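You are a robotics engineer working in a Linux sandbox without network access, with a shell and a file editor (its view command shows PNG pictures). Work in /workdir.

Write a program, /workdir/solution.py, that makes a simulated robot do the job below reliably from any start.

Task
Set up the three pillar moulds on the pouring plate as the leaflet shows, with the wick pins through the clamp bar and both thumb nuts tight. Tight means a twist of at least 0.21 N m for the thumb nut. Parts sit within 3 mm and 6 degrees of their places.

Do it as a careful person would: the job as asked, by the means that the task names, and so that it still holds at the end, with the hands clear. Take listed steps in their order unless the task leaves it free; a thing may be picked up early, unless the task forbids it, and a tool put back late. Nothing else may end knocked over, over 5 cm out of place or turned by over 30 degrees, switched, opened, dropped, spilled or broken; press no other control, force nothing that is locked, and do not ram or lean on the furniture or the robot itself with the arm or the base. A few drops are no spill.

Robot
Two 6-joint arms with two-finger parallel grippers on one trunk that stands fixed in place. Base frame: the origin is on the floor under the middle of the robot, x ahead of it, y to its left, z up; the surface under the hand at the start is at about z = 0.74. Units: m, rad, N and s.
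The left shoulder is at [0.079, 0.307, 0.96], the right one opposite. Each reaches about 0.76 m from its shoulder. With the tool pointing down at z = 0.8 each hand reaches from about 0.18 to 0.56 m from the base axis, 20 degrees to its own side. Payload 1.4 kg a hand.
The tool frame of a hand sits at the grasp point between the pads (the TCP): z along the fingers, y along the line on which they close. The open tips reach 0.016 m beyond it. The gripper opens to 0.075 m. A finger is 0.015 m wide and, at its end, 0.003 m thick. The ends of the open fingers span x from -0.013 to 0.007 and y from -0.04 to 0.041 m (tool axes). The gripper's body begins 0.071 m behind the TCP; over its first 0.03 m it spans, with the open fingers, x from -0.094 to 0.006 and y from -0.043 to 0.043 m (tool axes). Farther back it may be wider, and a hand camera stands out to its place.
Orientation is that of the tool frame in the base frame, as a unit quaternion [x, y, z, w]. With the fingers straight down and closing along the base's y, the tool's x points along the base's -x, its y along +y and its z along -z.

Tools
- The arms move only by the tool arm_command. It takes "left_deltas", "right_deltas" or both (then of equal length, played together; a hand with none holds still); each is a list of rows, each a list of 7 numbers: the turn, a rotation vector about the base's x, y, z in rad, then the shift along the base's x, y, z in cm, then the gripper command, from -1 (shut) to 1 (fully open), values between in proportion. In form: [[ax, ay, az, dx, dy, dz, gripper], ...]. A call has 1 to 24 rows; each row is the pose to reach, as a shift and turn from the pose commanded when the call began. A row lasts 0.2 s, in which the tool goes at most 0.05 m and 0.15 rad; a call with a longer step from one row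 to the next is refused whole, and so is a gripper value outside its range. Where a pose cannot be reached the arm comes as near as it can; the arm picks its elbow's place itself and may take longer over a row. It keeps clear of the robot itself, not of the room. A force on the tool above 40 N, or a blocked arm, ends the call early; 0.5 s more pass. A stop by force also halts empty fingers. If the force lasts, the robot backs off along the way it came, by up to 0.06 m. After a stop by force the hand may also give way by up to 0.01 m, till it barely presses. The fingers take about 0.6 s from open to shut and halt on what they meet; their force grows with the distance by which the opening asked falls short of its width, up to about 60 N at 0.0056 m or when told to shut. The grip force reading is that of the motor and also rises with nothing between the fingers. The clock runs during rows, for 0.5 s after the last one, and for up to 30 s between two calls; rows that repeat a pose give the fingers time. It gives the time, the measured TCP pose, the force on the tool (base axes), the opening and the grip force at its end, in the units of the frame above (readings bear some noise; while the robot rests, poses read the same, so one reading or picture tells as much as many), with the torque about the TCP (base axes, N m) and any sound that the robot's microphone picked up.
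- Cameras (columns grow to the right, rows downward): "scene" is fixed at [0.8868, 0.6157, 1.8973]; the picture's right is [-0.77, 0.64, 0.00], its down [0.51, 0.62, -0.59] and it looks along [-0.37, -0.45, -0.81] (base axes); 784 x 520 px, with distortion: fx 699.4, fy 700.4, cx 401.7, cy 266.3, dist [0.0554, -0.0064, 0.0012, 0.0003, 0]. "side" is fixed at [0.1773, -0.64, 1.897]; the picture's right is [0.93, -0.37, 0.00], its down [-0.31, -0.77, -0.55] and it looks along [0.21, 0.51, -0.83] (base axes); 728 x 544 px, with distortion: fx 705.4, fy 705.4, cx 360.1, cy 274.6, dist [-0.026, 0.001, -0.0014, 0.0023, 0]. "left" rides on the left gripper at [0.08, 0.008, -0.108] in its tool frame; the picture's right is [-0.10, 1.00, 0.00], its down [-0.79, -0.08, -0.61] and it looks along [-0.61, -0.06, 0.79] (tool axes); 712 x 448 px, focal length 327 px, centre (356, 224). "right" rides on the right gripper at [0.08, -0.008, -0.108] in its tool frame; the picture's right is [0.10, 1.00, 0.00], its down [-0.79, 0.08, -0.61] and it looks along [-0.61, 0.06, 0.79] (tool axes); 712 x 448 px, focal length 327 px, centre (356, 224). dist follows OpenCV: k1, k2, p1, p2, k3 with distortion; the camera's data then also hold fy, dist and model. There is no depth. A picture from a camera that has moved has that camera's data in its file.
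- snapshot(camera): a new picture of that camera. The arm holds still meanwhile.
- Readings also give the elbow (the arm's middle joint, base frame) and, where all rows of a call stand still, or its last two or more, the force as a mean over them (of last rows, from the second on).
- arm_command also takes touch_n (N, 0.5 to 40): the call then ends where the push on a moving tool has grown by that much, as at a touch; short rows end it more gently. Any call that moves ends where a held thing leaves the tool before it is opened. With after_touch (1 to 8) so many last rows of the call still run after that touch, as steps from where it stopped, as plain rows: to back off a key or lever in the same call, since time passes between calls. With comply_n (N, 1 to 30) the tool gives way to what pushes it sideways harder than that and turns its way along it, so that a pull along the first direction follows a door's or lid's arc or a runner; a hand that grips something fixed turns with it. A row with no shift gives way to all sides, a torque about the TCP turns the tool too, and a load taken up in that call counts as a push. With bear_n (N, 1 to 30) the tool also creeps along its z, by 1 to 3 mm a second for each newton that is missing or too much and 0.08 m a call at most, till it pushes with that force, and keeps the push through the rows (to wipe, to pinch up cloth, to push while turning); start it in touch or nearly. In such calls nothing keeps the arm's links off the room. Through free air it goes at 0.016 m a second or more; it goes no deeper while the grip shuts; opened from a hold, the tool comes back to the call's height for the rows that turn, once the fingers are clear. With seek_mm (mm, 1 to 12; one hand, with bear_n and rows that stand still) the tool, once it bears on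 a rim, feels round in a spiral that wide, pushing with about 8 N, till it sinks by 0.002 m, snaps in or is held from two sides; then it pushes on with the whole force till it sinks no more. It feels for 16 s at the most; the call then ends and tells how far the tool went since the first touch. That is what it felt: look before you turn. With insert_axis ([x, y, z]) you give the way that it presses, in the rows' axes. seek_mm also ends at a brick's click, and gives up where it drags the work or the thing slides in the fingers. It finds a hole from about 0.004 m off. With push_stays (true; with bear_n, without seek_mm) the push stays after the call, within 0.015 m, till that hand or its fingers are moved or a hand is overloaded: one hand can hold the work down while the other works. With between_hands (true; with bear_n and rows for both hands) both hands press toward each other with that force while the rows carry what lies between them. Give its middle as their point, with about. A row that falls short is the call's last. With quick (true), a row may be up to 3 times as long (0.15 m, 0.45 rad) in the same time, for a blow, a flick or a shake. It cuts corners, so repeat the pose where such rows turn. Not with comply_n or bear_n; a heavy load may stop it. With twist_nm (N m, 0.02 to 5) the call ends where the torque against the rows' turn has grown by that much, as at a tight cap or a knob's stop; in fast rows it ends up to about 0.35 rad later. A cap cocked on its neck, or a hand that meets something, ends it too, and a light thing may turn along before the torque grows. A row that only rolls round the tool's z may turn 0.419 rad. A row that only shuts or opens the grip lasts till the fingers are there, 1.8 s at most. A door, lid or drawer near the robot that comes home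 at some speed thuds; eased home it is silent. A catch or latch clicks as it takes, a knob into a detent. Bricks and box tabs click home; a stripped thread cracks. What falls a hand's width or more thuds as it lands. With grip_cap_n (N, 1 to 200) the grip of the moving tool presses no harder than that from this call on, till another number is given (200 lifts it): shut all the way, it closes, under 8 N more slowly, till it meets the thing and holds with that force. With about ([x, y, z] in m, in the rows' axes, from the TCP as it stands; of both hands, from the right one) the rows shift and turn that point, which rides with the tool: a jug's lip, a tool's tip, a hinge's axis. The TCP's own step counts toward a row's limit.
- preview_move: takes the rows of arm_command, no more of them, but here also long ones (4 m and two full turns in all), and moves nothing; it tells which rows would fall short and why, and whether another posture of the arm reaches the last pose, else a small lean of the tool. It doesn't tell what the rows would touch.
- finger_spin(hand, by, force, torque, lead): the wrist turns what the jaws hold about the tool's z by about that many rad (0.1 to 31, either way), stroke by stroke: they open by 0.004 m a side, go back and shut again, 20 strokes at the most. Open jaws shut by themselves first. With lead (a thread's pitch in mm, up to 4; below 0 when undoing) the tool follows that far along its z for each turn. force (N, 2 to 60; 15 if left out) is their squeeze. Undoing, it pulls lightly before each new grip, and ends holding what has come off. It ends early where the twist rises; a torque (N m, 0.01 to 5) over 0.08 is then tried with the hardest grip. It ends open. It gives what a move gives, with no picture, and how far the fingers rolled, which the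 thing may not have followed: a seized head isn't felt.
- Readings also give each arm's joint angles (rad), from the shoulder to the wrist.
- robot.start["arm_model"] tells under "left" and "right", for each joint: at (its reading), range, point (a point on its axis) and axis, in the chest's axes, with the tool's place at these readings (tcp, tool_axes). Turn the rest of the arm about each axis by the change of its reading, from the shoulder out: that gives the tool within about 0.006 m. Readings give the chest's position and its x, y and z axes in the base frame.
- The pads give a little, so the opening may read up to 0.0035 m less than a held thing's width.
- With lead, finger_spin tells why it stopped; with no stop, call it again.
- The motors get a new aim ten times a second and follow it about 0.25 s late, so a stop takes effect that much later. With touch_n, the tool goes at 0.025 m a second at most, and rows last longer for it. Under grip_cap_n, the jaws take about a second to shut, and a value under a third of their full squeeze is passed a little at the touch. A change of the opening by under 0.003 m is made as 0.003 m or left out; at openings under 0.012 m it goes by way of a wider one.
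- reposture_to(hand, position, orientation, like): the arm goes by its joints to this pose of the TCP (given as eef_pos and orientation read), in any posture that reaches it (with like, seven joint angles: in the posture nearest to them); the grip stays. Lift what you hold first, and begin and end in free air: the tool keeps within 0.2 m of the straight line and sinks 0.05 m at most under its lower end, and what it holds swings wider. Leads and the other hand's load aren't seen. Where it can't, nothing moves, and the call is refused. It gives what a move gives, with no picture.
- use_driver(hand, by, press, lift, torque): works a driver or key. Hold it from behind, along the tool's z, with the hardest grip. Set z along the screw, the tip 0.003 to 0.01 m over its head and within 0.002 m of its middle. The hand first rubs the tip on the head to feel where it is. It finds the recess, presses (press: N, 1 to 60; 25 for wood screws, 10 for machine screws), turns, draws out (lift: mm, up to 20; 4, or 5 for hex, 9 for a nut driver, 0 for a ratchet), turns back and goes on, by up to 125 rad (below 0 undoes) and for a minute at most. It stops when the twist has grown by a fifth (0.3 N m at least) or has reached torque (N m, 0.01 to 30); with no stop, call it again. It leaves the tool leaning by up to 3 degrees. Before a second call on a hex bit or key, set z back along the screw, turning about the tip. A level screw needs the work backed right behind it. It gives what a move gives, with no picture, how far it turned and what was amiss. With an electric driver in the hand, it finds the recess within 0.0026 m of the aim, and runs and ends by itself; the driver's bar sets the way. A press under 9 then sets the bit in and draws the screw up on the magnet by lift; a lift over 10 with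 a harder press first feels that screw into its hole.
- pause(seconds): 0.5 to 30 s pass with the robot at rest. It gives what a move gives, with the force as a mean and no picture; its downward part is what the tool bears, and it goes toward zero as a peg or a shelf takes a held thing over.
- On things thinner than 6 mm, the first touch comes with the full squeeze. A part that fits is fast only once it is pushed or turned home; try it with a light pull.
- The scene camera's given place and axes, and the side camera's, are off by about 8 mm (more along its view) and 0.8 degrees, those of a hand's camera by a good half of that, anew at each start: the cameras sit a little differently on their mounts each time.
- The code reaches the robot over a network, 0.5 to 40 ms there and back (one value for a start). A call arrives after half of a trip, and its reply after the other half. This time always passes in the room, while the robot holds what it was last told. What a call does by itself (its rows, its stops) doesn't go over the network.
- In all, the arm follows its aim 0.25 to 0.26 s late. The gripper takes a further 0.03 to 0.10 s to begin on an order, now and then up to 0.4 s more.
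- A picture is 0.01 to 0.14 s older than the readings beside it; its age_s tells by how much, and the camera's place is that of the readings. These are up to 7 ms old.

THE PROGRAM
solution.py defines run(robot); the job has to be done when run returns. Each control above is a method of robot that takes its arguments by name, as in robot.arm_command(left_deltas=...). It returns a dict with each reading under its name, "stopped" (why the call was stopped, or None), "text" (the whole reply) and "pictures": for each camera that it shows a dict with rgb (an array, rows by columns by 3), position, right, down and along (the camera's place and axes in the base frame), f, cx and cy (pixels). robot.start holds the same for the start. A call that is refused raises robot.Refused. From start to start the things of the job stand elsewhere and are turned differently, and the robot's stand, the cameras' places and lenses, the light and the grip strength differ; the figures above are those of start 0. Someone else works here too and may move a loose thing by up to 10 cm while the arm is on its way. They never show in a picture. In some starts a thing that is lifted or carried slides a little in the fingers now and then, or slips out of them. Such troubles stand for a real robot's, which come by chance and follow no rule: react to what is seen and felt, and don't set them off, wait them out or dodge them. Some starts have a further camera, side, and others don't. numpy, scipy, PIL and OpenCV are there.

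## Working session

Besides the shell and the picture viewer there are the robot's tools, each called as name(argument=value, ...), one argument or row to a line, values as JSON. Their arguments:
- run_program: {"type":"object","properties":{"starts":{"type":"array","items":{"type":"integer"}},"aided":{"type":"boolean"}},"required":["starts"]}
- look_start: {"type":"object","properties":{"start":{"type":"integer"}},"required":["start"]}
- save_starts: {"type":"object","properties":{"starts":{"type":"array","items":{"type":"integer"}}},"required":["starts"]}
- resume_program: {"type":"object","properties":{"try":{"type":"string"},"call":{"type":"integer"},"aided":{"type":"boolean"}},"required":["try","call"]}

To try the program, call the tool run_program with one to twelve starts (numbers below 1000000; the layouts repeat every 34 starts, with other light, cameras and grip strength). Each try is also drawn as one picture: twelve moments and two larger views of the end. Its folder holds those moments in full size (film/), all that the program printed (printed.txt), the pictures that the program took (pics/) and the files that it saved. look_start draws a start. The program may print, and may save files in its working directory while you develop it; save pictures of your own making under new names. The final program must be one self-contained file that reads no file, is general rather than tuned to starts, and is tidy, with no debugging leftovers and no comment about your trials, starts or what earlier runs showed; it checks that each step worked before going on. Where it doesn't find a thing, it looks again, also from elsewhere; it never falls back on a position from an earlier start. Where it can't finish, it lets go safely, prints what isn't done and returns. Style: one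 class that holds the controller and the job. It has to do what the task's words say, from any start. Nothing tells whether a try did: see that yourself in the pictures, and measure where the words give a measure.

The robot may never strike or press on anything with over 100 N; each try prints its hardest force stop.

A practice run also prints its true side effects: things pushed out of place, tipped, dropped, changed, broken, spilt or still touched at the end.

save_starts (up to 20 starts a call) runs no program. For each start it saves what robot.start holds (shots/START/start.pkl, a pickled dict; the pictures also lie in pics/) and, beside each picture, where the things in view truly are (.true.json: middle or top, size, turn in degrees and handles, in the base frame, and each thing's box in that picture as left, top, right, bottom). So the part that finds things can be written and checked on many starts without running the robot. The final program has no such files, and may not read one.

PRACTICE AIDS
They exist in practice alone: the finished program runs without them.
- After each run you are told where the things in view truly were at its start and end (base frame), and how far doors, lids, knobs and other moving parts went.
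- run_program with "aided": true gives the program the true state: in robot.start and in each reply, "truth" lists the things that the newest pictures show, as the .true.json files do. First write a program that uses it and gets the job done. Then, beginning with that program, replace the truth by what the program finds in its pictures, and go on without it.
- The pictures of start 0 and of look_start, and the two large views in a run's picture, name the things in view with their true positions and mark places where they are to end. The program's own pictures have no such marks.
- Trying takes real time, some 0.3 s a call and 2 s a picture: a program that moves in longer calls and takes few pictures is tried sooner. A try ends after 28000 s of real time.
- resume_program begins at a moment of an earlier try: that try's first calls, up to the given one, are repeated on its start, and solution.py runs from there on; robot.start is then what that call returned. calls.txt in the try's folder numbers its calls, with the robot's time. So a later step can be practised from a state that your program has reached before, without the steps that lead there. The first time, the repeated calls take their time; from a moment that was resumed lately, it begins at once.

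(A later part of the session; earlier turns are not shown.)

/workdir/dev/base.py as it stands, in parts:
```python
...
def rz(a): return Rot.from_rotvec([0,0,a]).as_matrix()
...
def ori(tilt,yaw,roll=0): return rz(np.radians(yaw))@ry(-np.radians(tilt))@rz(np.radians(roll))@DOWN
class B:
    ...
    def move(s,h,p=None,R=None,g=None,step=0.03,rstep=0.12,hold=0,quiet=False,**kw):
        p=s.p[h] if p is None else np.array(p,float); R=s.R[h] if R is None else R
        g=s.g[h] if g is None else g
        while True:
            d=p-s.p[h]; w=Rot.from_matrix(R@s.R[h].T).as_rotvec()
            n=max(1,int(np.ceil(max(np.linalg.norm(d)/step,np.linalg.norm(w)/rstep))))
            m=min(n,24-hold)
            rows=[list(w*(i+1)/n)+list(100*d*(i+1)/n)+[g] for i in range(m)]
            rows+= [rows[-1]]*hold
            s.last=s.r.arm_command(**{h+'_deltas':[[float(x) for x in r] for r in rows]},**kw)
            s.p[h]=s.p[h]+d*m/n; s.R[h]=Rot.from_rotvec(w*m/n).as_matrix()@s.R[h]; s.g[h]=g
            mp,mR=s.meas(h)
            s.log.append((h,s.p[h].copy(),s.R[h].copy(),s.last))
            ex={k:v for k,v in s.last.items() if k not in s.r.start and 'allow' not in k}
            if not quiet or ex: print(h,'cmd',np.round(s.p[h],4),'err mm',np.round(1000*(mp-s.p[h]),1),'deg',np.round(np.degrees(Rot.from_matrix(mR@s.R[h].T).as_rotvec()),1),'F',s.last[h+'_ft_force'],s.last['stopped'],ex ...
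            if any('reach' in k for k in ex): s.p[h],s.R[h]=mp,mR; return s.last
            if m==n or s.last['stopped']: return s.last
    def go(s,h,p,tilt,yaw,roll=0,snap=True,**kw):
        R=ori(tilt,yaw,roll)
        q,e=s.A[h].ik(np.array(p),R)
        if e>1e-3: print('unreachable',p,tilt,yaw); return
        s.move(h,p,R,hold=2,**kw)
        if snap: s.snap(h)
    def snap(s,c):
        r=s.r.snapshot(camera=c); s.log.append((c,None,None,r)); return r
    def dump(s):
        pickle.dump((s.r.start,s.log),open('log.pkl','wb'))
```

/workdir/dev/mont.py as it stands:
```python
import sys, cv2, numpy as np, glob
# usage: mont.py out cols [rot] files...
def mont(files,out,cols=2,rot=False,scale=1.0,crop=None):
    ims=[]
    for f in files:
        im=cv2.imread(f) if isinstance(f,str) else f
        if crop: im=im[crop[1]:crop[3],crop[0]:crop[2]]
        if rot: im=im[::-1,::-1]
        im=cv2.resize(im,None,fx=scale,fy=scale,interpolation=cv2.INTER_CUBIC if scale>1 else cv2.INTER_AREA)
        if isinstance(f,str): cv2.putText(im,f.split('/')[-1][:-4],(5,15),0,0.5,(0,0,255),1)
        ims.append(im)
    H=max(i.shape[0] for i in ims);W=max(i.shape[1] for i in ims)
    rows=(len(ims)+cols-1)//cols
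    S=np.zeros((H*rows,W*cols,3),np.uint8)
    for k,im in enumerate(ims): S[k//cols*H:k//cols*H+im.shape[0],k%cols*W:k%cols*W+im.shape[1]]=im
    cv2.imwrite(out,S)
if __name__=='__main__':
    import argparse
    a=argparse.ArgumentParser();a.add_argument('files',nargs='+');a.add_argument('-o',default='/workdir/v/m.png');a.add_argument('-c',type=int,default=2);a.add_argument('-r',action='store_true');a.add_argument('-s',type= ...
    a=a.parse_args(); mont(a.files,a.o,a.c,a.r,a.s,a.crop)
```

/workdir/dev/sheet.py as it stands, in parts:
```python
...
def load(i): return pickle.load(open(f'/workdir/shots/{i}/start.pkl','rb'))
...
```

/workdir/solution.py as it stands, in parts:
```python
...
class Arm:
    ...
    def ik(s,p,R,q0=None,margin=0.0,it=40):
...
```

View /workdir/v/m.png

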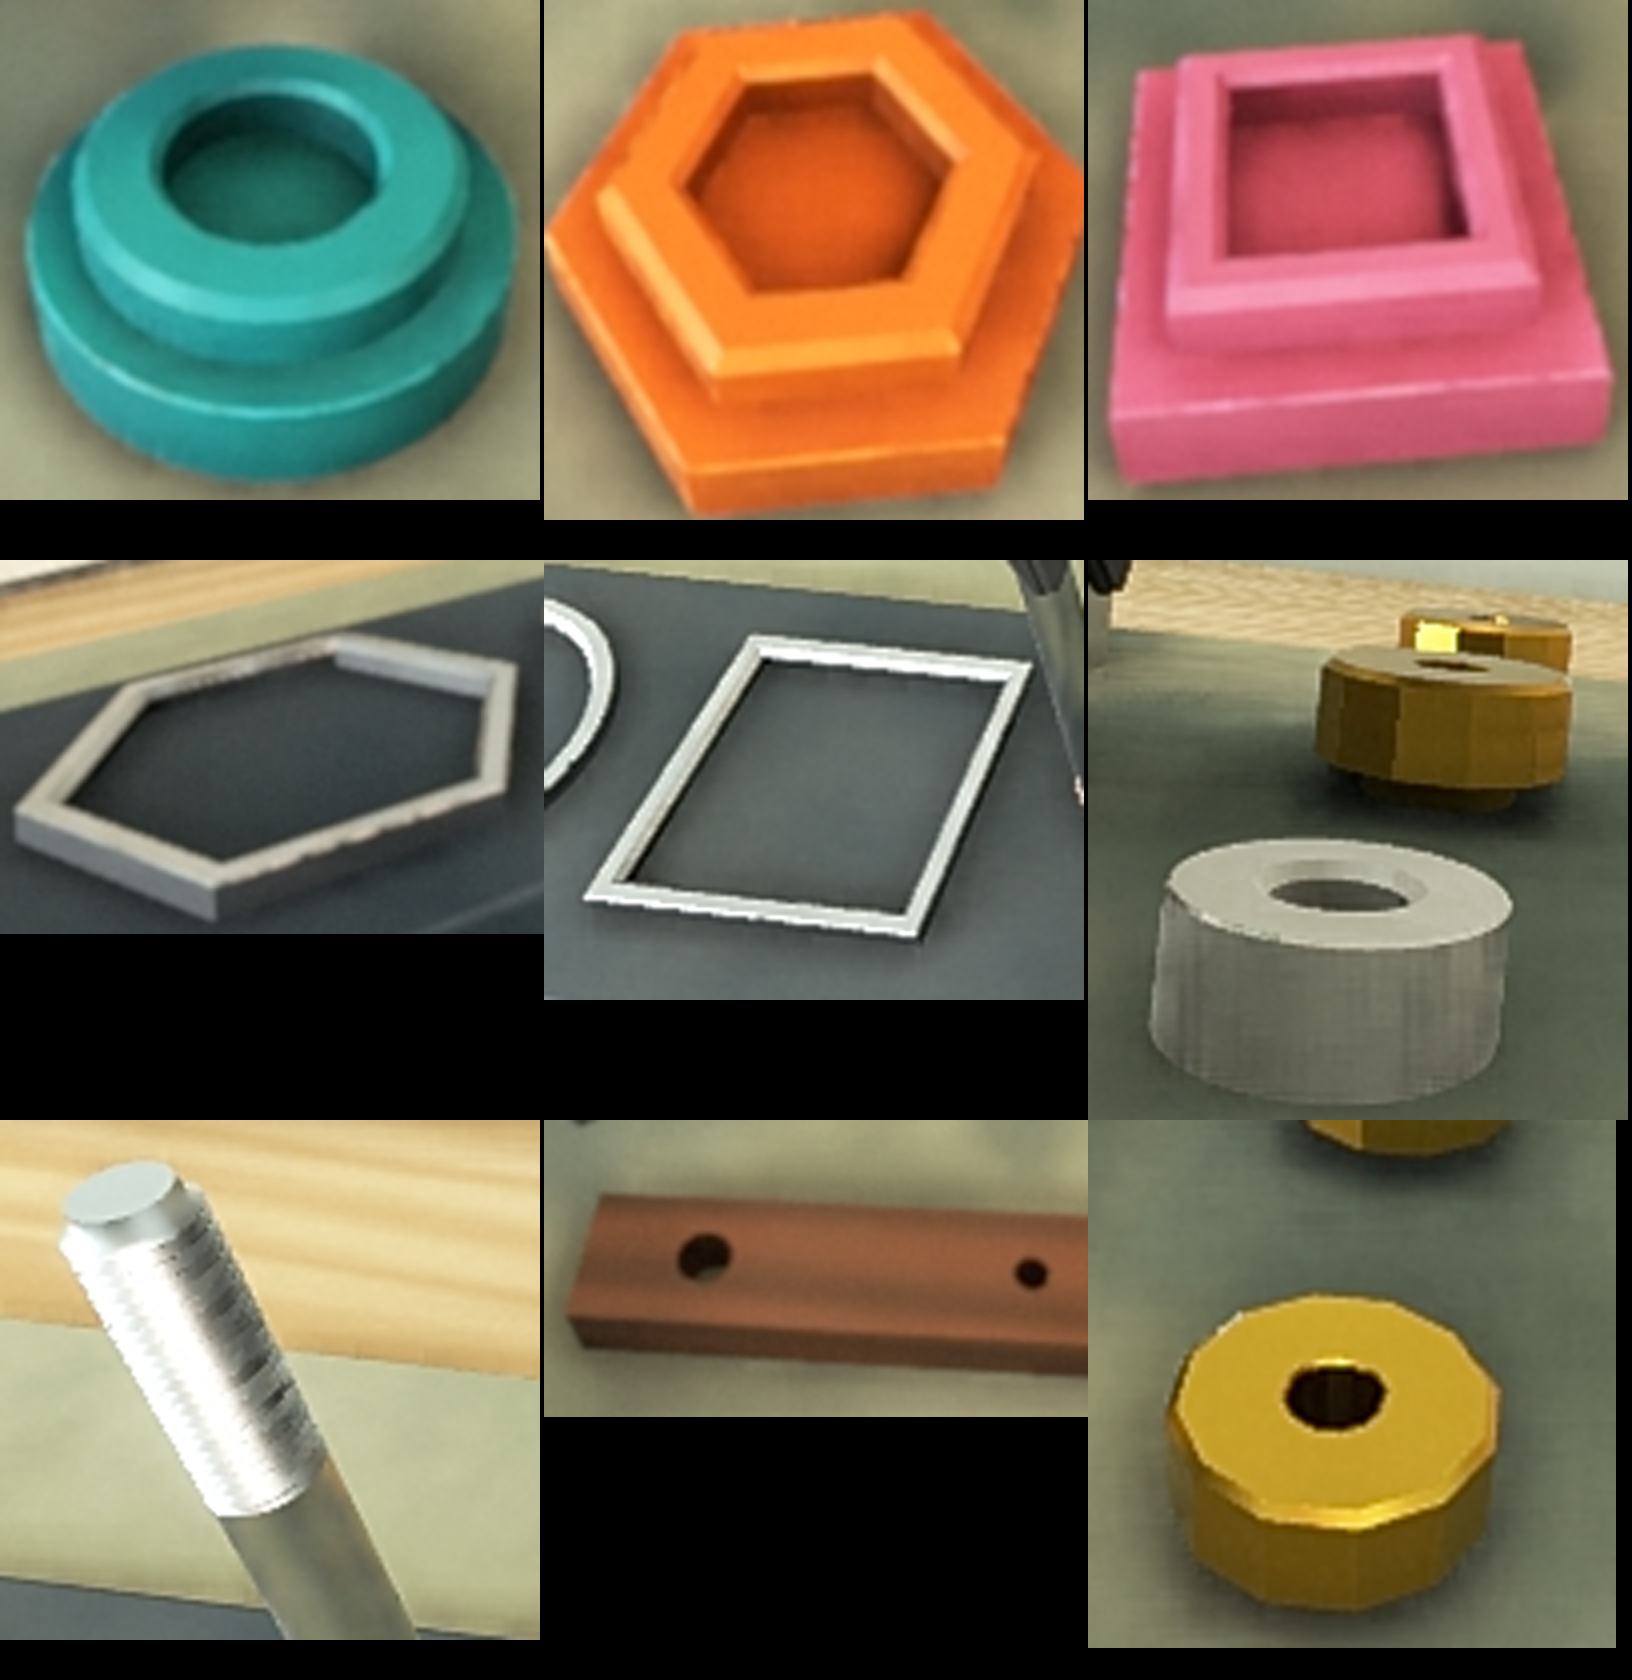

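View /workdir/v/m1.png

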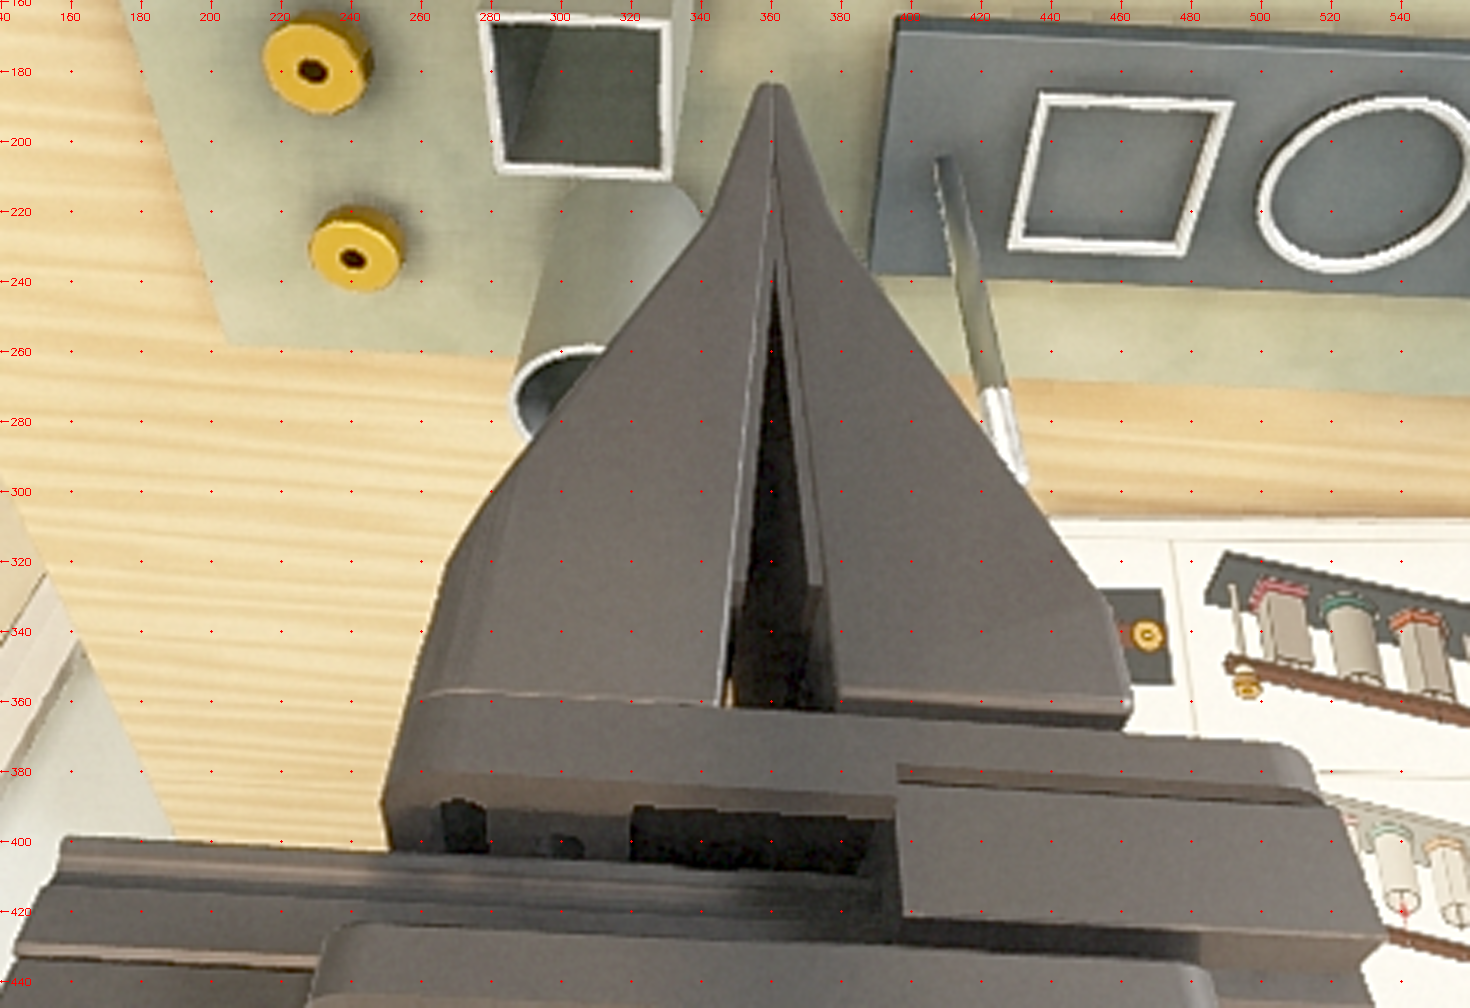

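```bash
cd /workdir; python3 - <<'EOF'
import numpy as np
np.set_printoptions(precision=1,suppress=True)
r=np.array([0.0972,0.9953,0]); al=np.array([-0.6097,0.0595,0.7904]); d=np.cross(al,r)
def ray(u,v): x=r*(u-355.5)/327.3+d*(v-223.5)/327.3+al; return x/np.linalg.norm(x)
def tri(o,c,s):
    A=np.zeros((3,3));b=np.zeros(3)
    for uv,off in ((o,np.array([0,-s*37.5,0])),(c,np.zeros(3))):
        x=ray(*uv);M=np.eye(3)-np.outer(x,x);A+=M;b+=M@off
    return np.linalg.solve(A,b)
P={}
for n,o,c,s in (('Atip',(265,175),(358,183.5),-1),('Btip',(451,192),(362,183.5),1),('Akink',(232,212),(342,221),-1),('Abase in',(167,350),(345,361),-1),('Abase out',(59,375),(249,388),-1),('slider',(351,372),(517,380),-1),('Bbase out',(620,370),(463,360),1),('Bbase in',(541,367),(379,357),1),('Bbevel',(524,337),(375,326),1),('Abevel',(190,314),(352,325),-1)):
    P[n]=tri(o,c,s)
t=(P['Atip']+P['Btip'])/2
print('tip rel cam',t)
for n,p in P.items(): print(n,p-t+[0.003*1000,0,16])
EOF
(cat dev/base.py dev/armcls.txt; cat <<'EOF'
def hand_pts(w):
    P=[]
    for s in (-1,1):
        for z,x0,t in ((.016,-.007,.003),(.008,-.012,.004),(0,-.019,.006),(-.008,-.025,.008),(-.016,-.031,.011),(-.024,-.038,.014),(-.032,-.046,.017),(-.042,-.06,.021),(-.05,-.08,.025),(-.056,-.095,.026),(-.071,-.095,.026)):
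            for x in np.linspace(x0,.007,int((.007-x0)/.008)+2):
                for y in np.linspace(0,t,int(t/.009)+2): P.append((x,s*(w/2+y),z))
    for x in np.linspace(-.095,.007,12):
        for y in np.linspace(-.045,.045,10): P.append((x,y,-.071)); P.append((x,y,-.10))
    for x in np.linspace(0,.08,9): P.append((x,0,-.115))
    for x in (.065,.08,.1):
        for y in (-.025,0,.025):
            for z in (-.1,-.115,-.135): P.append((x,y,z))
    return np.array(P)
def run(robot):
    b=B(robot); T=robot.start['truth']
    obs=[]
    for t in T:
        c=np.array(t['centre']); a=np.radians(t['yaw']); u=np.array([np.cos(a),np.sin(a),0])
        if t['name']=='pouring plate':
            for s in (-1,1): obs.append((c[:2]+s*.13*u[:2],.005,.893))
        elif 'board' not in t['name'] and 'bar' not in t['name']: obs.append((c[:2],t['size'][0]/2 if 'pin' not in t['name'] else .003,t['foot_top_z'][1]))
    HP=hand_pts(.075)
    def clear(p,R):
        P=p+HP@R.T; d=P[:,2].min()-.767
        for c,r,z in obs: d=min(d,np.hypot(np.maximum(np.linalg.norm(P[:,:2]-c,axis=1)-r,0),np.maximum(P[:,2]-z,0)).min())
        return d
    def look(h,tg,dist,elev,az):
        tilt=90-elev-20; R=ori(tilt,az)
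        for dist in np.arange(dist,0.4,0.005):
            cam=np.array(tg)+dist*(rz(np.radians(az))@np.array([-np.cos(np.radians(elev)),0,np.sin(np.radians(elev))]))
            p=cam-R@np.array([.08,0,-.108])
            if all(clear(p+[0,0,k],R)>.014 for k in np.arange(0,.15,.01)): break
        q,e=b.A[h].ik(p,R); up=np.r_[p[:2],max(p[2],.94)]; q,e2=b.A[h].ik(up,R)
        if e>1e-3 or e2>1e-3: print('skip',tg,elev,az); return
        print('look',np.round(tg,3),round(dist,3),elev,az)
        b.move(h,np.r_[b.p[h][:2],max(b.p[h][2],.94)],quiet=True); b.move(h,up,R,quiet=True); b.move(h,p,hold=3,step=.02,quiet=True); b.snap(h)
    N=lambda n:[np.array(t['centre']) for t in T if t['name']==n]
    pl=N('pouring plate')[0]*[1,1,0]+[0,0,.765]
    for n in ('round seal','hexagon seal','square seal'):
        c=N(n)[0]
        for e,a in ((75,-10),(55,0),(35,-15)): look('left',c,.07,e,a)
    c=sorted(N('wick pin'),key=lambda c:c[0])[1]
    look('left',c-[0,0,.05],.07,40,30); look('left',c,.12,20,20); look('left',c+[0,0,.05],.06,25,20)
    for y in (.075,0,-.075):
        for e,a in ((75,-10),(55,-20),(35,-10)): look('left',pl+[0,y,0],.08,e,a)
    c=N('clamp bar')[0]
    for y,e,a in ((.1,70,0),(.1,50,-30),(0,70,-20),(0,60,-80)): look('left',c+[0,y,0],.08,e,a)
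    look('left',pl+[0,.13,.115],.06,15,0); look('left',pl+[0,.13,.115],.07,45,0)
    for tg,d,e,a in ((pl,.3,65,-20),(pl+[0,.15,0],.3,60,0),(pl+[-.1,.25,0],.3,70,10),(pl+[0,0,0],.25,55,-60),(pl+[0,.2,0],.25,55,40)): look('left',tg,d,e,a)
    b.move('left',np.r_[b.p['left'][:2],.97],quiet=True); b.go('left',[.3,.45,.97],0,0,quiet=True)
    for n in ('hexagon mould tube','square mould tube','round mould tube'):
        c=N(n)[0]+[0,0,.04]
        for e,a in ((70,10),(45,20)): look('right',c,.08,e,a)
    for c in (N('nylon collar')[1],N('thumb nut')[0]):
        for e,a in ((70,-10),(45,-20),(28,-20)): look('right',c,.06,e,a)
    for tg,d,e,a in ((pl,.3,55,40),(pl+[0,-.2,0],.3,65,20),(pl+[-.1,-.25,0],.3,70,-10),(pl+[0,-.1,0],.25,55,70)): look('right',tg,d,e,a)
    b.dump()
EOF
) > solution.py; sed -i "s/if k not in s.r.start and 'allow' not in k}/if k not in s.r.start and 'allow' not in k and 'mean' not in k}/" dev/base.py solution.py
```

```text
tip rel cam [-68.7   8.6 116. ]
Atip [ 3.4 -0.9 15.6]
Btip [ 2.6  0.9 16.4]
Akink [ 2.8 -6.5 -9.7]
Abase in [  5.   -4.3 -62.1]
Abase out [  2.2 -23.7 -67.2]
slider [  2.6  34.7 -63.4]
Bbase out [  4.4  22.5 -60.4]
Bbase in [  4.3   3.3 -60.7]
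Bbevel [  3.9   2.8 -52.6]
Abevel [  5.5  -2.9 -53.3]
```

run_program(
  starts=[21],
  aided=true,
)

```text
start 21: the program ran to its end; ended at 220 s after 167 calls; force stops 0; side effects: none; picture: runs/008_start21/film.png
truly, at the start (base frame, m): pouring plate middle [0.455, 0.129, 0.822], turned -89.0 degrees; hexagon seal middle [0.391, 0.358, 0.761], turned -89.0 degrees; wick pin middle [0.49, 0.45, 0.805], turned -89.0 degrees; hexagon mould tube middle [0.3, -0.104, 0.793], turned -89.0 degrees; round seal middle [0.291, 0.356, 0.761], turned -89.0 degrees; wick pin middle [0.39, 0.448, 0.805], turned -89.0 degrees; round mould tube middle [0.5, -0.1, 0.793], turned -89.0 degrees; square seal middle [0.491, 0.36, 0.761], turned -89.0 degrees; wick pin middle [0.29, 0.446, 0.805], turned -89.0 degrees; square mould tube middle [0.4, -0.102, 0.793], turned -89.0 degrees; clamp bar middle [0.305, 0.126, 0.757], turned -89.0 degrees; nylon collar middle [0.301, -0.194, 0.755], turned -89.0 degrees; nylon collar middle [0.366, -0.193, 0.755], turned -89.0 degrees; thumb nut middle [0.436, -0.191, 0.758], turned -89.0 degrees; thumb nut middle [0.506, -0.19, 0.758], turned -89.0 degrees; lavender pane middle [0.553, 0.62, 0.807], turned -90.0 degrees
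truly, at the end (base frame, m): pouring plate middle [0.455, 0.129, 0.822], turned -89.0 degrees; hexagon seal middle [0.391, 0.358, 0.761], turned -89.0 degrees; wick pin middle [0.49, 0.45, 0.805], turned -89.0 degrees; hexagon mould tube middle [0.3, -0.104, 0.793], turned -89.0 degrees; round seal middle [0.291, 0.356, 0.761], turned -89.0 degrees; wick pin middle [0.39, 0.448, 0.805], turned -89.0 degrees; round mould tube middle [0.5, -0.1, 0.793], turned -89.0 degrees; square seal middle [0.491, 0.36, 0.761], turned -89.0 degrees; wick pin middle [0.29, 0.446, 0.805], turned -89.0 degrees; square mould tube middle [0.4, -0.102, 0.793], turned -89.0 degrees; clamp bar middle [0.269, 0.073, 0.757], turned -88.0 degrees; nylon collar middle [0.301, -0.194, 0.755], turned -89.0 degrees; nylon collar middle [0.366, -0.193, 0.755], turned -89.0 degrees; thumb nut middle [0.436, -0.191, 0.758], turned -89.0 degrees; thumb nut middle [0.506, -0.19, 0.758], turned -89.0 degrees; pillar mould work board middle [0.395, 0.128, 0.745], turned -89.0 degrees
look [0.291 0.356 0.761] 0.16 75 -10
look [0.291 0.356 0.761] 0.15 55 0
look [0.291 0.356 0.761] 0.14 35 -15
left cmd [0.3034 0.3527 0.7987] err mm [ 0.8  1.4 23.8] deg [ 0.2  0.1 -0. ] F [-0.4, 0.5, 1.4] None {'left hand out of reach, approached as far as the arm can': "row 7 (row 7: the arm would meet the robot's body; short by 0.004 m and 0.0 rad)"}
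look [0.391 0.358 0.761] 0.16 75 -10
look [0.391 0.358 0.761] 0.15 55 0
look [0.391 0.358 0.761] 0.14 35 -15
skip [0.491 0.36  0.761] 75 -10
look [0.491 0.36  0.761] 0.15 55 0
look [0.491 0.36  0.761] 0.14 35 -15
look [0.39  0.448 0.755] 0.155 40 30
look [0.39  0.448 0.805] 0.135 20 20
look [0.39  0.448 0.855] 0.08 25 20
skip [0.455 0.204 0.765] 75 -10
look [0.455 0.204 0.765] 0.275 55 -20
look [0.455 0.204 0.765] 0.22 35 -10
skip [0.455 0.129 0.765] 75 -10
look [0.455 0.129 0.765] 0.145 55 -20
look [0.455 0.129 0.765] 0.135 35 -10
skip [0.455 0.054 0.765] 75 -10
look [0.455 0.054 0.765] 0.23 55 -20
look [0.455 0.054 0.765] 0.195 35 -10
look [0.305 0.226 0.757] 0.16 70 0
look [0.305 0.226 0.757] 0.155 50 -30
look [0.305 0.126 0.757] 0.16 70 -20
look [0.305 0.126 0.757] 0.155 60 -80
look [0.455 0.259 0.88 ] 0.06 15 0
look [0.455 0.259 0.88 ] 0.07 45 0
look [0.455 0.129 0.765] 0.3 65 -20
look [0.455 0.279 0.765] 0.3 60 0
look [0.355 0.379 0.765] 0.3 70 10
look [0.455 0.129 0.765] 0.25 55 -60
look [0.455 0.329 0.765] 0.29 55 40
look [ 0.3   -0.104  0.833] 0.11 70 10
look [ 0.3   -0.104  0.833] 0.105 45 20
skip [ 0.4   -0.102  0.833] 70 10
look [ 0.4   -0.102  0.833] 0.11 45 20
skip [ 0.5   -0.1    0.833] 70 10
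look [ 0.5   -0.1    0.833] 0.08 45 20
look [ 0.366 -0.193  0.755] 0.16 70 -10
look [ 0.366 -0.193  0.755] 0.155 45 -20
look [ 0.366 -0.193  0.755] 0.15 28 -20
look [ 0.436 -0.191  0.758] 0.16 70 -10
look [ 0.436 -0.191  0.758] 0.15 45 -20
look [ 0.436 -0.191  0.758] 0.255 28 -20
skip [0.455 0.129 0.765] 55 40
look [ 0.455 -0.071  0.765] 0.3 65 20
look [ 0.355 -0.121  0.765] 0.3 70 -10
look [0.455 0.029 0.765] 0.25 55 70
```

```bash
cd /workdir; cat > dev/vis0.py <<'EOF'
import numpy as np, cv2, pickle
from types import SimpleNamespace as NS
from scipy.spatial.transform import Rotation as Rot
np.set_printoptions(precision=2,suppress=True,linewidth=220)
def pose(p=(0,0,0),R=None,yaw=0.):
    T=np.eye(4); T[:3,3]=p; T[:3,:3]=Rot.from_rotvec([0,0,yaw]).as_matrix() if R is None else R; return T
def inv(T): return pose(-T[:3,:3].T@T[:3,3],T[:3,:3].T)
def put(T,P): return P@T[:3,:3].T+T[:3,3]
def twist(x): return pose(x[:3],Rot.from_rotvec(x[3:]).as_matrix())
def normals(n):
    k=n or 24; a=(np.arange(k)+(0 if k==4 else .5))*2*np.pi/k
    return np.c_[np.cos(a),np.sin(a)]
def corners(n,a):
    N=normals(n); h=np.resize(a,len(N)); return np.array([np.linalg.solve(N[[i-1,i]],h[[i-1,i]]) for i in range(len(N))])
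def prism(n,a,z0,z1,cx=0,grow=0):
    N=normals(n); h=np.resize(a,len(N))+N[:,0]*cx+grow
    return np.vstack([np.c_[N,0*h,h],[0,0,1,z1+grow],[0,0,-1,grow-z0]])
def seg(a,b,step):
    L=np.linalg.norm(b-a); k=max(2,int(L/step)); t=(np.arange(k)+.5)/k
    return np.c_[a+t[:,None]*(b-a),np.tile((b-a)/L,(k,1))]
def ring(n,a,z,cx=0,step=2.):
    if n==0:
        k=max(12,int(2*np.pi*a/step)); t=np.arange(k)*2*np.pi/k
        return np.c_[cx+a*np.cos(t),a*np.sin(t),np.full(k,z),-np.sin(t),np.cos(t),0*t]
    C=np.c_[corners(n,a)+[cx,0],np.full(n,z)]
    return np.vstack([seg(C[i-1],C[i],step) for i in range(n)])
def posts(n,a,z0,z1,cx=0,step=2.):
    return np.vstack([seg(np.r_[c,z0],np.r_[c,z1],step) for c in corners(n,a)+[cx,0]])
def shape(rings,walls,solids,step=2.):
    E=[];G=[];rods=[]
    for i,(n,a,z,cx) in enumerate(rings):
        e=ring(n,a,z,cx,step if np.max(a)<100 else 2*step); E.append(e); G+= [i]*len(e)
    for i,(n,a,z0,z1,cx) in enumerate(walls):
        if n: e=posts(n,a,z0,z1,cx,step); E.append(e); G+=[100+i]*len(e)
        else: rods.append((a,z0,z1,cx,100+i))
    S=[(prism(n,a,z0,z1,cx,-.35),None if hole is None else prism(n,hole[0],hole[1],z1+1,cx,.35)) for n,a,z0,z1,cx,hole in solids]
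    return NS(E=np.vstack(E),G=np.array(G),rods=rods,S=S,rings=rings,walls=walls,step=step)
def samples(sh,eye):
    E=[sh.E];G=[sh.G]
    for a,z0,z1,cx,g in sh.rods:
        d=eye[:2]-[cx,0]; L=np.linalg.norm(d)
        if L>a*1.05:
            for s in (-1,1):
                t=np.arctan2(d[1],d[0])+s*np.arccos(a/L); c=[cx+a*np.cos(t),a*np.sin(t)]
                e=seg(np.r_[c,z0],np.r_[c,z1],sh.step); E.append(e); G.append([g]*len(e))
    return np.vstack(E),np.concatenate(G)
def span(pl,P,eye):
    a=P@pl[:,:3].T-pl[:,3]; b=pl[:,:3]@eye-pl[:,3]; d=b-a
    t=-a/np.where(np.abs(d)<1e-9,1e-9,d)
    return np.maximum(np.where(d<0,t,0).max(1),0),np.minimum(np.where(d>=0,t,1).min(1),1)
def hidden(sh,P,eye):
    H=np.zeros(len(P),bool)
    for o,c in sh.S:
        t0,t1=span(o,P,eye); h=t1>t0
        if c is not None and h.any():
            s0,s1=span(c,P[h],eye); h[h]=(s0>t0[h]+1e-6)|(s1<t1[h]-1e-6)
        H|=h
    return H
def seal(n,a,ab,ar,c=1.5,hf=12,hr=12):
    return shape([(n,a,0,0),(n,a,hf,0),(n,ab,hf,0),(n,ab,20-c,0),(n,ab-c,20,0),(n,ar+c,20,0),(n,ar,20-c,0),(n,ar,hr,0)],[(n,a,0,hf,0),(n,ab,hf,20-c,0)],
      [(n,a,0,hf,0,None),(n,ab,hf,20-c,0,(ar,hr)),(n,ab-c,20-c,20,0,(ar+c,hr))])
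def tube(n,a,t=2.5):
    return shape([(n,a,0,0),(n,a,85,0),(n,a-t,85,0)],[(n,a,0,85,0)],[(n,a,0,85,0,(a-t,-1))])
def plate(px=72,sx=130,h=12,hp=3,cl=.75,w=3,c=1.2):
    R=[(4,(150,45),0,0),(4,(150,45),h,0)];W=[(4,(150,45),0,h,0)];S=[(4,(150,45),0,h,0,None)]
    for n,a,x in ((6,26,-px),(0,28,0),(4,24,px)):
        R+=[(n,a+cl+w,h,x),(n,a+cl+w,h+hp,x),(n,a+cl+c,h+hp,x),(n,a+cl,h+hp-c,x),(n,a+cl,h,x)]
        S+=[(n,a+cl+w,h,h+hp-c,x,(a+cl,0)),(n,a+cl+w,h+hp-c,h+hp,x,(a+cl+c,0))]
    for x in (-sx,sx):
        R+=[(0,4,h,x),(0,2.9,142.5,x)];W+=[(0,4,h,118,x),(0,4,118,140,x)];S+=[(0,4,h,140.5,x,None),(0,2.9,140,142.5,x,None)]
    return shape(R,W,S)
def shapes():
    return {'pouring plate':plate(),'round seal':seal(0,28,21.75,12.75),'hexagon seal':seal(6,26,19.75,12.75),'square seal':seal(4,24,17.75,12.75),
 'round mould tube':tube(0,25),'hexagon mould tube':tube(6,23),'square mould tube':tube(4,21),
 'wick pin':shape([(0,12,0,0),(0,12,2,0),(0,1.5,108,0)],[(0,1.5,2,108,0)],[(0,12,0,2,0,None),(0,1.5,2,108,0,None)]),
 'clamp bar':shape([(4,(150,11),0,0),(4,(150,11),12,0),(0,4.75,12,-130),(0,4.75,12,130),(0,2.75,12,-72),(0,2.75,12,0),(0,2.75,12,72)],[(4,(150,11),0,12,0)],[(4,(150,11),0,12,0,None)]),
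 'nylon collar':shape([(0,11,0,0),(0,11,9,0),(0,5.6,9,0),(0,4.5,7.9,0)],[(0,11,0,9,0)],[(0,11,0,7.9,0,(4.5,-1)),(0,11,7.9,9,0,(5.6,-1))]),
 'thumb nut':shape([(12,14,5,0),(12,14,14,0),(12,13,15,0),(0,4,15,0),(0,9,0,0)],[(12,14,5,14,0)],[(12,14,5,14,0,None),(12,13,14,15,0,None),(0,9,0,5,0,None)]),
 'board':shape([(4,(380,160),0,0)],[],[],3.)}
F=327.3; C0=np.array([355.5,223.5])
def project(P): return F*P[:,:2]/np.maximum(P[:,2:],1)+C0
def picture(p):
    T=pose(1000*np.array(p['position']),np.c_[p['right'],p['down'],p['along']]); u,_,v=np.linalg.svd(T[:3,:3]); T[:3,:3]=u@v
    return NS(rgb=p['rgb'],img=cv2.GaussianBlur(p['rgb'].astype(np.float32),(0,0),.5),T=T)
def hand_mask(side,w=75,cam=None):
    m=np.zeros((448,712),np.uint8); s=1 if side=='left' else -1
    r=np.array([-.0972*s,.9953,0]); al=np.array([-.6097,-.0595*s,.7904]); Tc=pose([80,8*s,-108] if cam is None else cam,np.c_[r,np.cross(al,r),al])
    for k in (-1,1):
        P=np.array([[x,k*(w/2+y),z] for x,y,z in ((6,0,16),(6,3,16),(-7,0,16),(-7,3,16),(6,25,-60),(6,0,-60),(-95,0,-56),(6,25,-100),(-95,0,-100))])
        cv2.fillConvexPoly(m,cv2.convexHull(project(put(inv(Tc),P)).astype(np.int32)),1)
    m[int(project(put(inv(Tc),np.array([[5.,0,-62]])))[0,1]):,60:650]=1
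    return cv2.dilate(m,np.ones((3,3),np.uint8),iterations=22 if cam is None else 4)>0
def edges(pic,items,k,mask,reach):
    """candidate edges of item k; items: list of (shape, T object->camera)"""
    sh,T=items[k]; E,G=samples(sh,inv(T)[:3,3]); P=put(T,E[:,:3]); uv=project(P)
    ok=(P[:,2]>20)&(uv[:,0]>3)&(uv[:,0]<708)&(uv[:,1]>3)&(uv[:,1]<444)
    ok[ok]=~mask[uv[ok,1].astype(int),uv[ok,0].astype(int)]
    for s2,T2 in items:
        if ok.any(): Ti=inv(T2); ok[ok]=~hidden(s2,put(Ti,P[ok]),Ti[:3,3])
    E,G,P,uv=E[ok],G[ok],P[ok],uv[ok]
    t=project(P+.1*E[:,3:]@T[:3,:3].T)-uv; L=np.linalg.norm(t,axis=1); t/=np.maximum(L,1e-9)[:,None]; n=np.c_[-t[:,1],t[:,0]]
    if not len(P): return NS(E=E,G=G,uv=uv,n=n,d=np.zeros((0,4)),s=np.zeros((0,4)),w=L)
    o=np.arange(-reach-1,reach+1.01,.5)
    prof=0
    for a in (-1,0,1):
        g=(uv[:,None]+o[None,:,None]*n[:,None]+a*t[:,None]).astype(np.float32)
        prof=prof+cv2.remap(pic.img,g[...,0],g[...,1],cv2.INTER_CUBIC,borderMode=cv2.BORDER_REPLICATE)/3
    g=np.linalg.norm(prof[:,2:]-prof[:,:-2],axis=2); a,b,c=g[:,:-2],g[:,1:-1],g[:,2:]
    peak=np.where((b>a)&(b>=c),b,0); d=o[2:-2]+.25*(a-c)/np.minimum(a-2*b+c,-1e-6)
    i=np.argsort(-peak,1)[:,:4]
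    return NS(E=E,G=G,uv=uv,n=n,d=np.take_along_axis(d,i,1),s=np.take_along_axis(peak,i,1),w=np.minimum(L*10*sh.step/3,1))
def match(e,uv,sigma):
    r=e.d-((uv-e.uv)*e.n).sum(1)[:,None]
    q=e.s**2/(e.s**2+12**2)*np.exp(-.5*(r/sigma)**2)*(e.s>4)
    tot=q.sum(1); return (q*r).sum(1)/np.maximum(tot,1e-9),tot/(tot+.3)*e.w
def dpix(P,n):
    return F/P[:,2:]*np.c_[n,-(n*P[:,:2]).sum(1)/P[:,2]]
def fit_cam(pic,T,things,mask,sig=(4,3,2,1.5,1,.7,.7),prior=(10,.05)):
    T0=T
    for sigma in sig:
        items=[(s,inv(T)@W) for s,W in things]
        es=[edges(pic,items,k,mask,int(2.5*sigma+1)) for k in range(len(items))]
        for it in range(3):
            x=np.r_[(inv(T0)@T)[:3,3],Rot.from_matrix((inv(T0)@T)[:3,:3]).as_rotvec()]
            H=np.diag(1/np.repeat(prior,3)**2); g=-H@x; sw=0;sn=0
            for e,(s,W) in zip(es,things):
                if not len(e.E): continue
                P=put(inv(T)@W,e.E[:,:3]); r,w=match(e,project(P),sigma); D=dpix(P,e.n); J=-np.c_[D,np.cross(P,D)]
                H+=J.T@(J*w[:,None])/sigma**2/4; g+=J.T@(w*r)/sigma**2/4; sw+=w.sum(); sn+=e.w.sum()
            T=T@twist(np.linalg.solve(H,g))
    return T,sw/max(sn,1),es,H
def draw(pic,T,things,mask,s=2,box=None):
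    im=cv2.resize(pic.rgb[...,::-1],None,fx=s,fy=s,interpolation=cv2.INTER_CUBIC).copy()
    items=[(sh,inv(T)@W) for sh,W in things]
    for k in range(len(items)):
        e=edges(pic,items,k,mask,2)
        for u in e.uv: cv2.circle(im,tuple(((u+.5)*s*16-8).astype(int)),12 if s>2 else 8,(0,0,255),-1,cv2.LINE_AA,4)
    if box: im=im[box[1]*s:box[3]*s,box[0]*s:box[2]*s]
    return im[::-1,::-1]
def world(truth,SH):
    out=[]
    for t in truth:
        if t['name'] in SH: out.append((t['name'],pose(1000*np.r_[t['centre'][:2],.751],yaw=np.radians(t['yaw']))))
    return out
EOF
cat > dev/t1.py <<'EOF'
import sys; sys.path.insert(0,'/workdir/dev')
from vis0 import *
from mont import mont
import time
s0,log=pickle.load(open('/workdir/runs/008_start21/log.pkl','rb'))
SH=shapes(); W=world(s0['truth'],SH)
pl=[T for n,T in W if n=='pouring plate'][0]; W.append(('board',pl@pose([0,-60,0])))
things=[(SH[n],T) for n,T in W]
ims=[]
k=0
for i,(h,p,R,r) in enumerate(log):
    if p is None:
        print(k,h,[t['centre'] for t in r['truth'] if 'bar' in t['name']]); k+=1
        if k%5==1:
            pic=picture(r['pictures'][h]); ims.append(draw(pic,pic.T,things,hand_mask(h),1))
mont(ims,'/workdir/v/m.png',2)
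EOF
python3 dev/t1.py | tr '\n' ';'
```

```text
0 left [[0.305, 0.126, 0.757]];1 left [[0.305, 0.126, 0.757]];2 left [[0.305, 0.126, 0.757]];3 left [[0.305, 0.126, 0.757]];4 left [[0.305, 0.126, 0.757]];5 left [[0.305, 0.126, 0.757]];6 left [[0.305, 0.126, 0.757]];7 left [[0.305, 0.126, 0.757]];8 left [[0.305, 0.126, 0.757]];9 left [[0.305, 0.126, 0.757]];10 left [[0.305, 0.126, 0.757]];11 left [[0.305, 0.126, 0.757]];12 left [[0.305, 0.126, 0.757]];13 left [[0.305, 0.126, 0.757]];14 left [[0.305, 0.126, 0.757]];15 left [[0.305, 0.126, 0.757]];16 left [[0.305, 0.126, 0.757]];17 left [[0.269, 0.073, 0.757]];18 left [[0.269, 0.073, 0.757]];19 left [[0.269, 0.073, 0.757]];20 left [[0.269, 0.073, 0.757]];21 left [[0.269, 0.073, 0.757]];22 left [[0.269, 0.073, 0.757]];23 left [[0.269, 0.073, 0.757]];24 left [[0.269, 0.073, 0.757]];25 left [[0.269, 0.073, 0.757]];26 left [[0.269, 0.073, 0.757]];27 left [[0.269, 0.073, 0.757]];28 left [[0.269, 0.073, 0.757]];29 right [[0.269, 0.073, 0.757]];30 right [[0.269, 0.073, 0.757]];31 right [[0.269, 0.073, 0.757]];32 right [[0.269, 0.073, 0.757]];33 right [[0.269, 0.073, 0.757]];34 right [[0.269, 0.073, 0.757]];35 right [[0.269, 0.073, 0.757]];36 right [[0.269, 0.073, 0.757]];37 right [[0.269, 0.073, 0.757]];38 right [[0.269, 0.073, 0.757]];39 right [[0.269, 0.073, 0.757]];40 right [[0.269, 0.073, 0.757]];41 right [[0.269, 0.073, 0.757]];
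```

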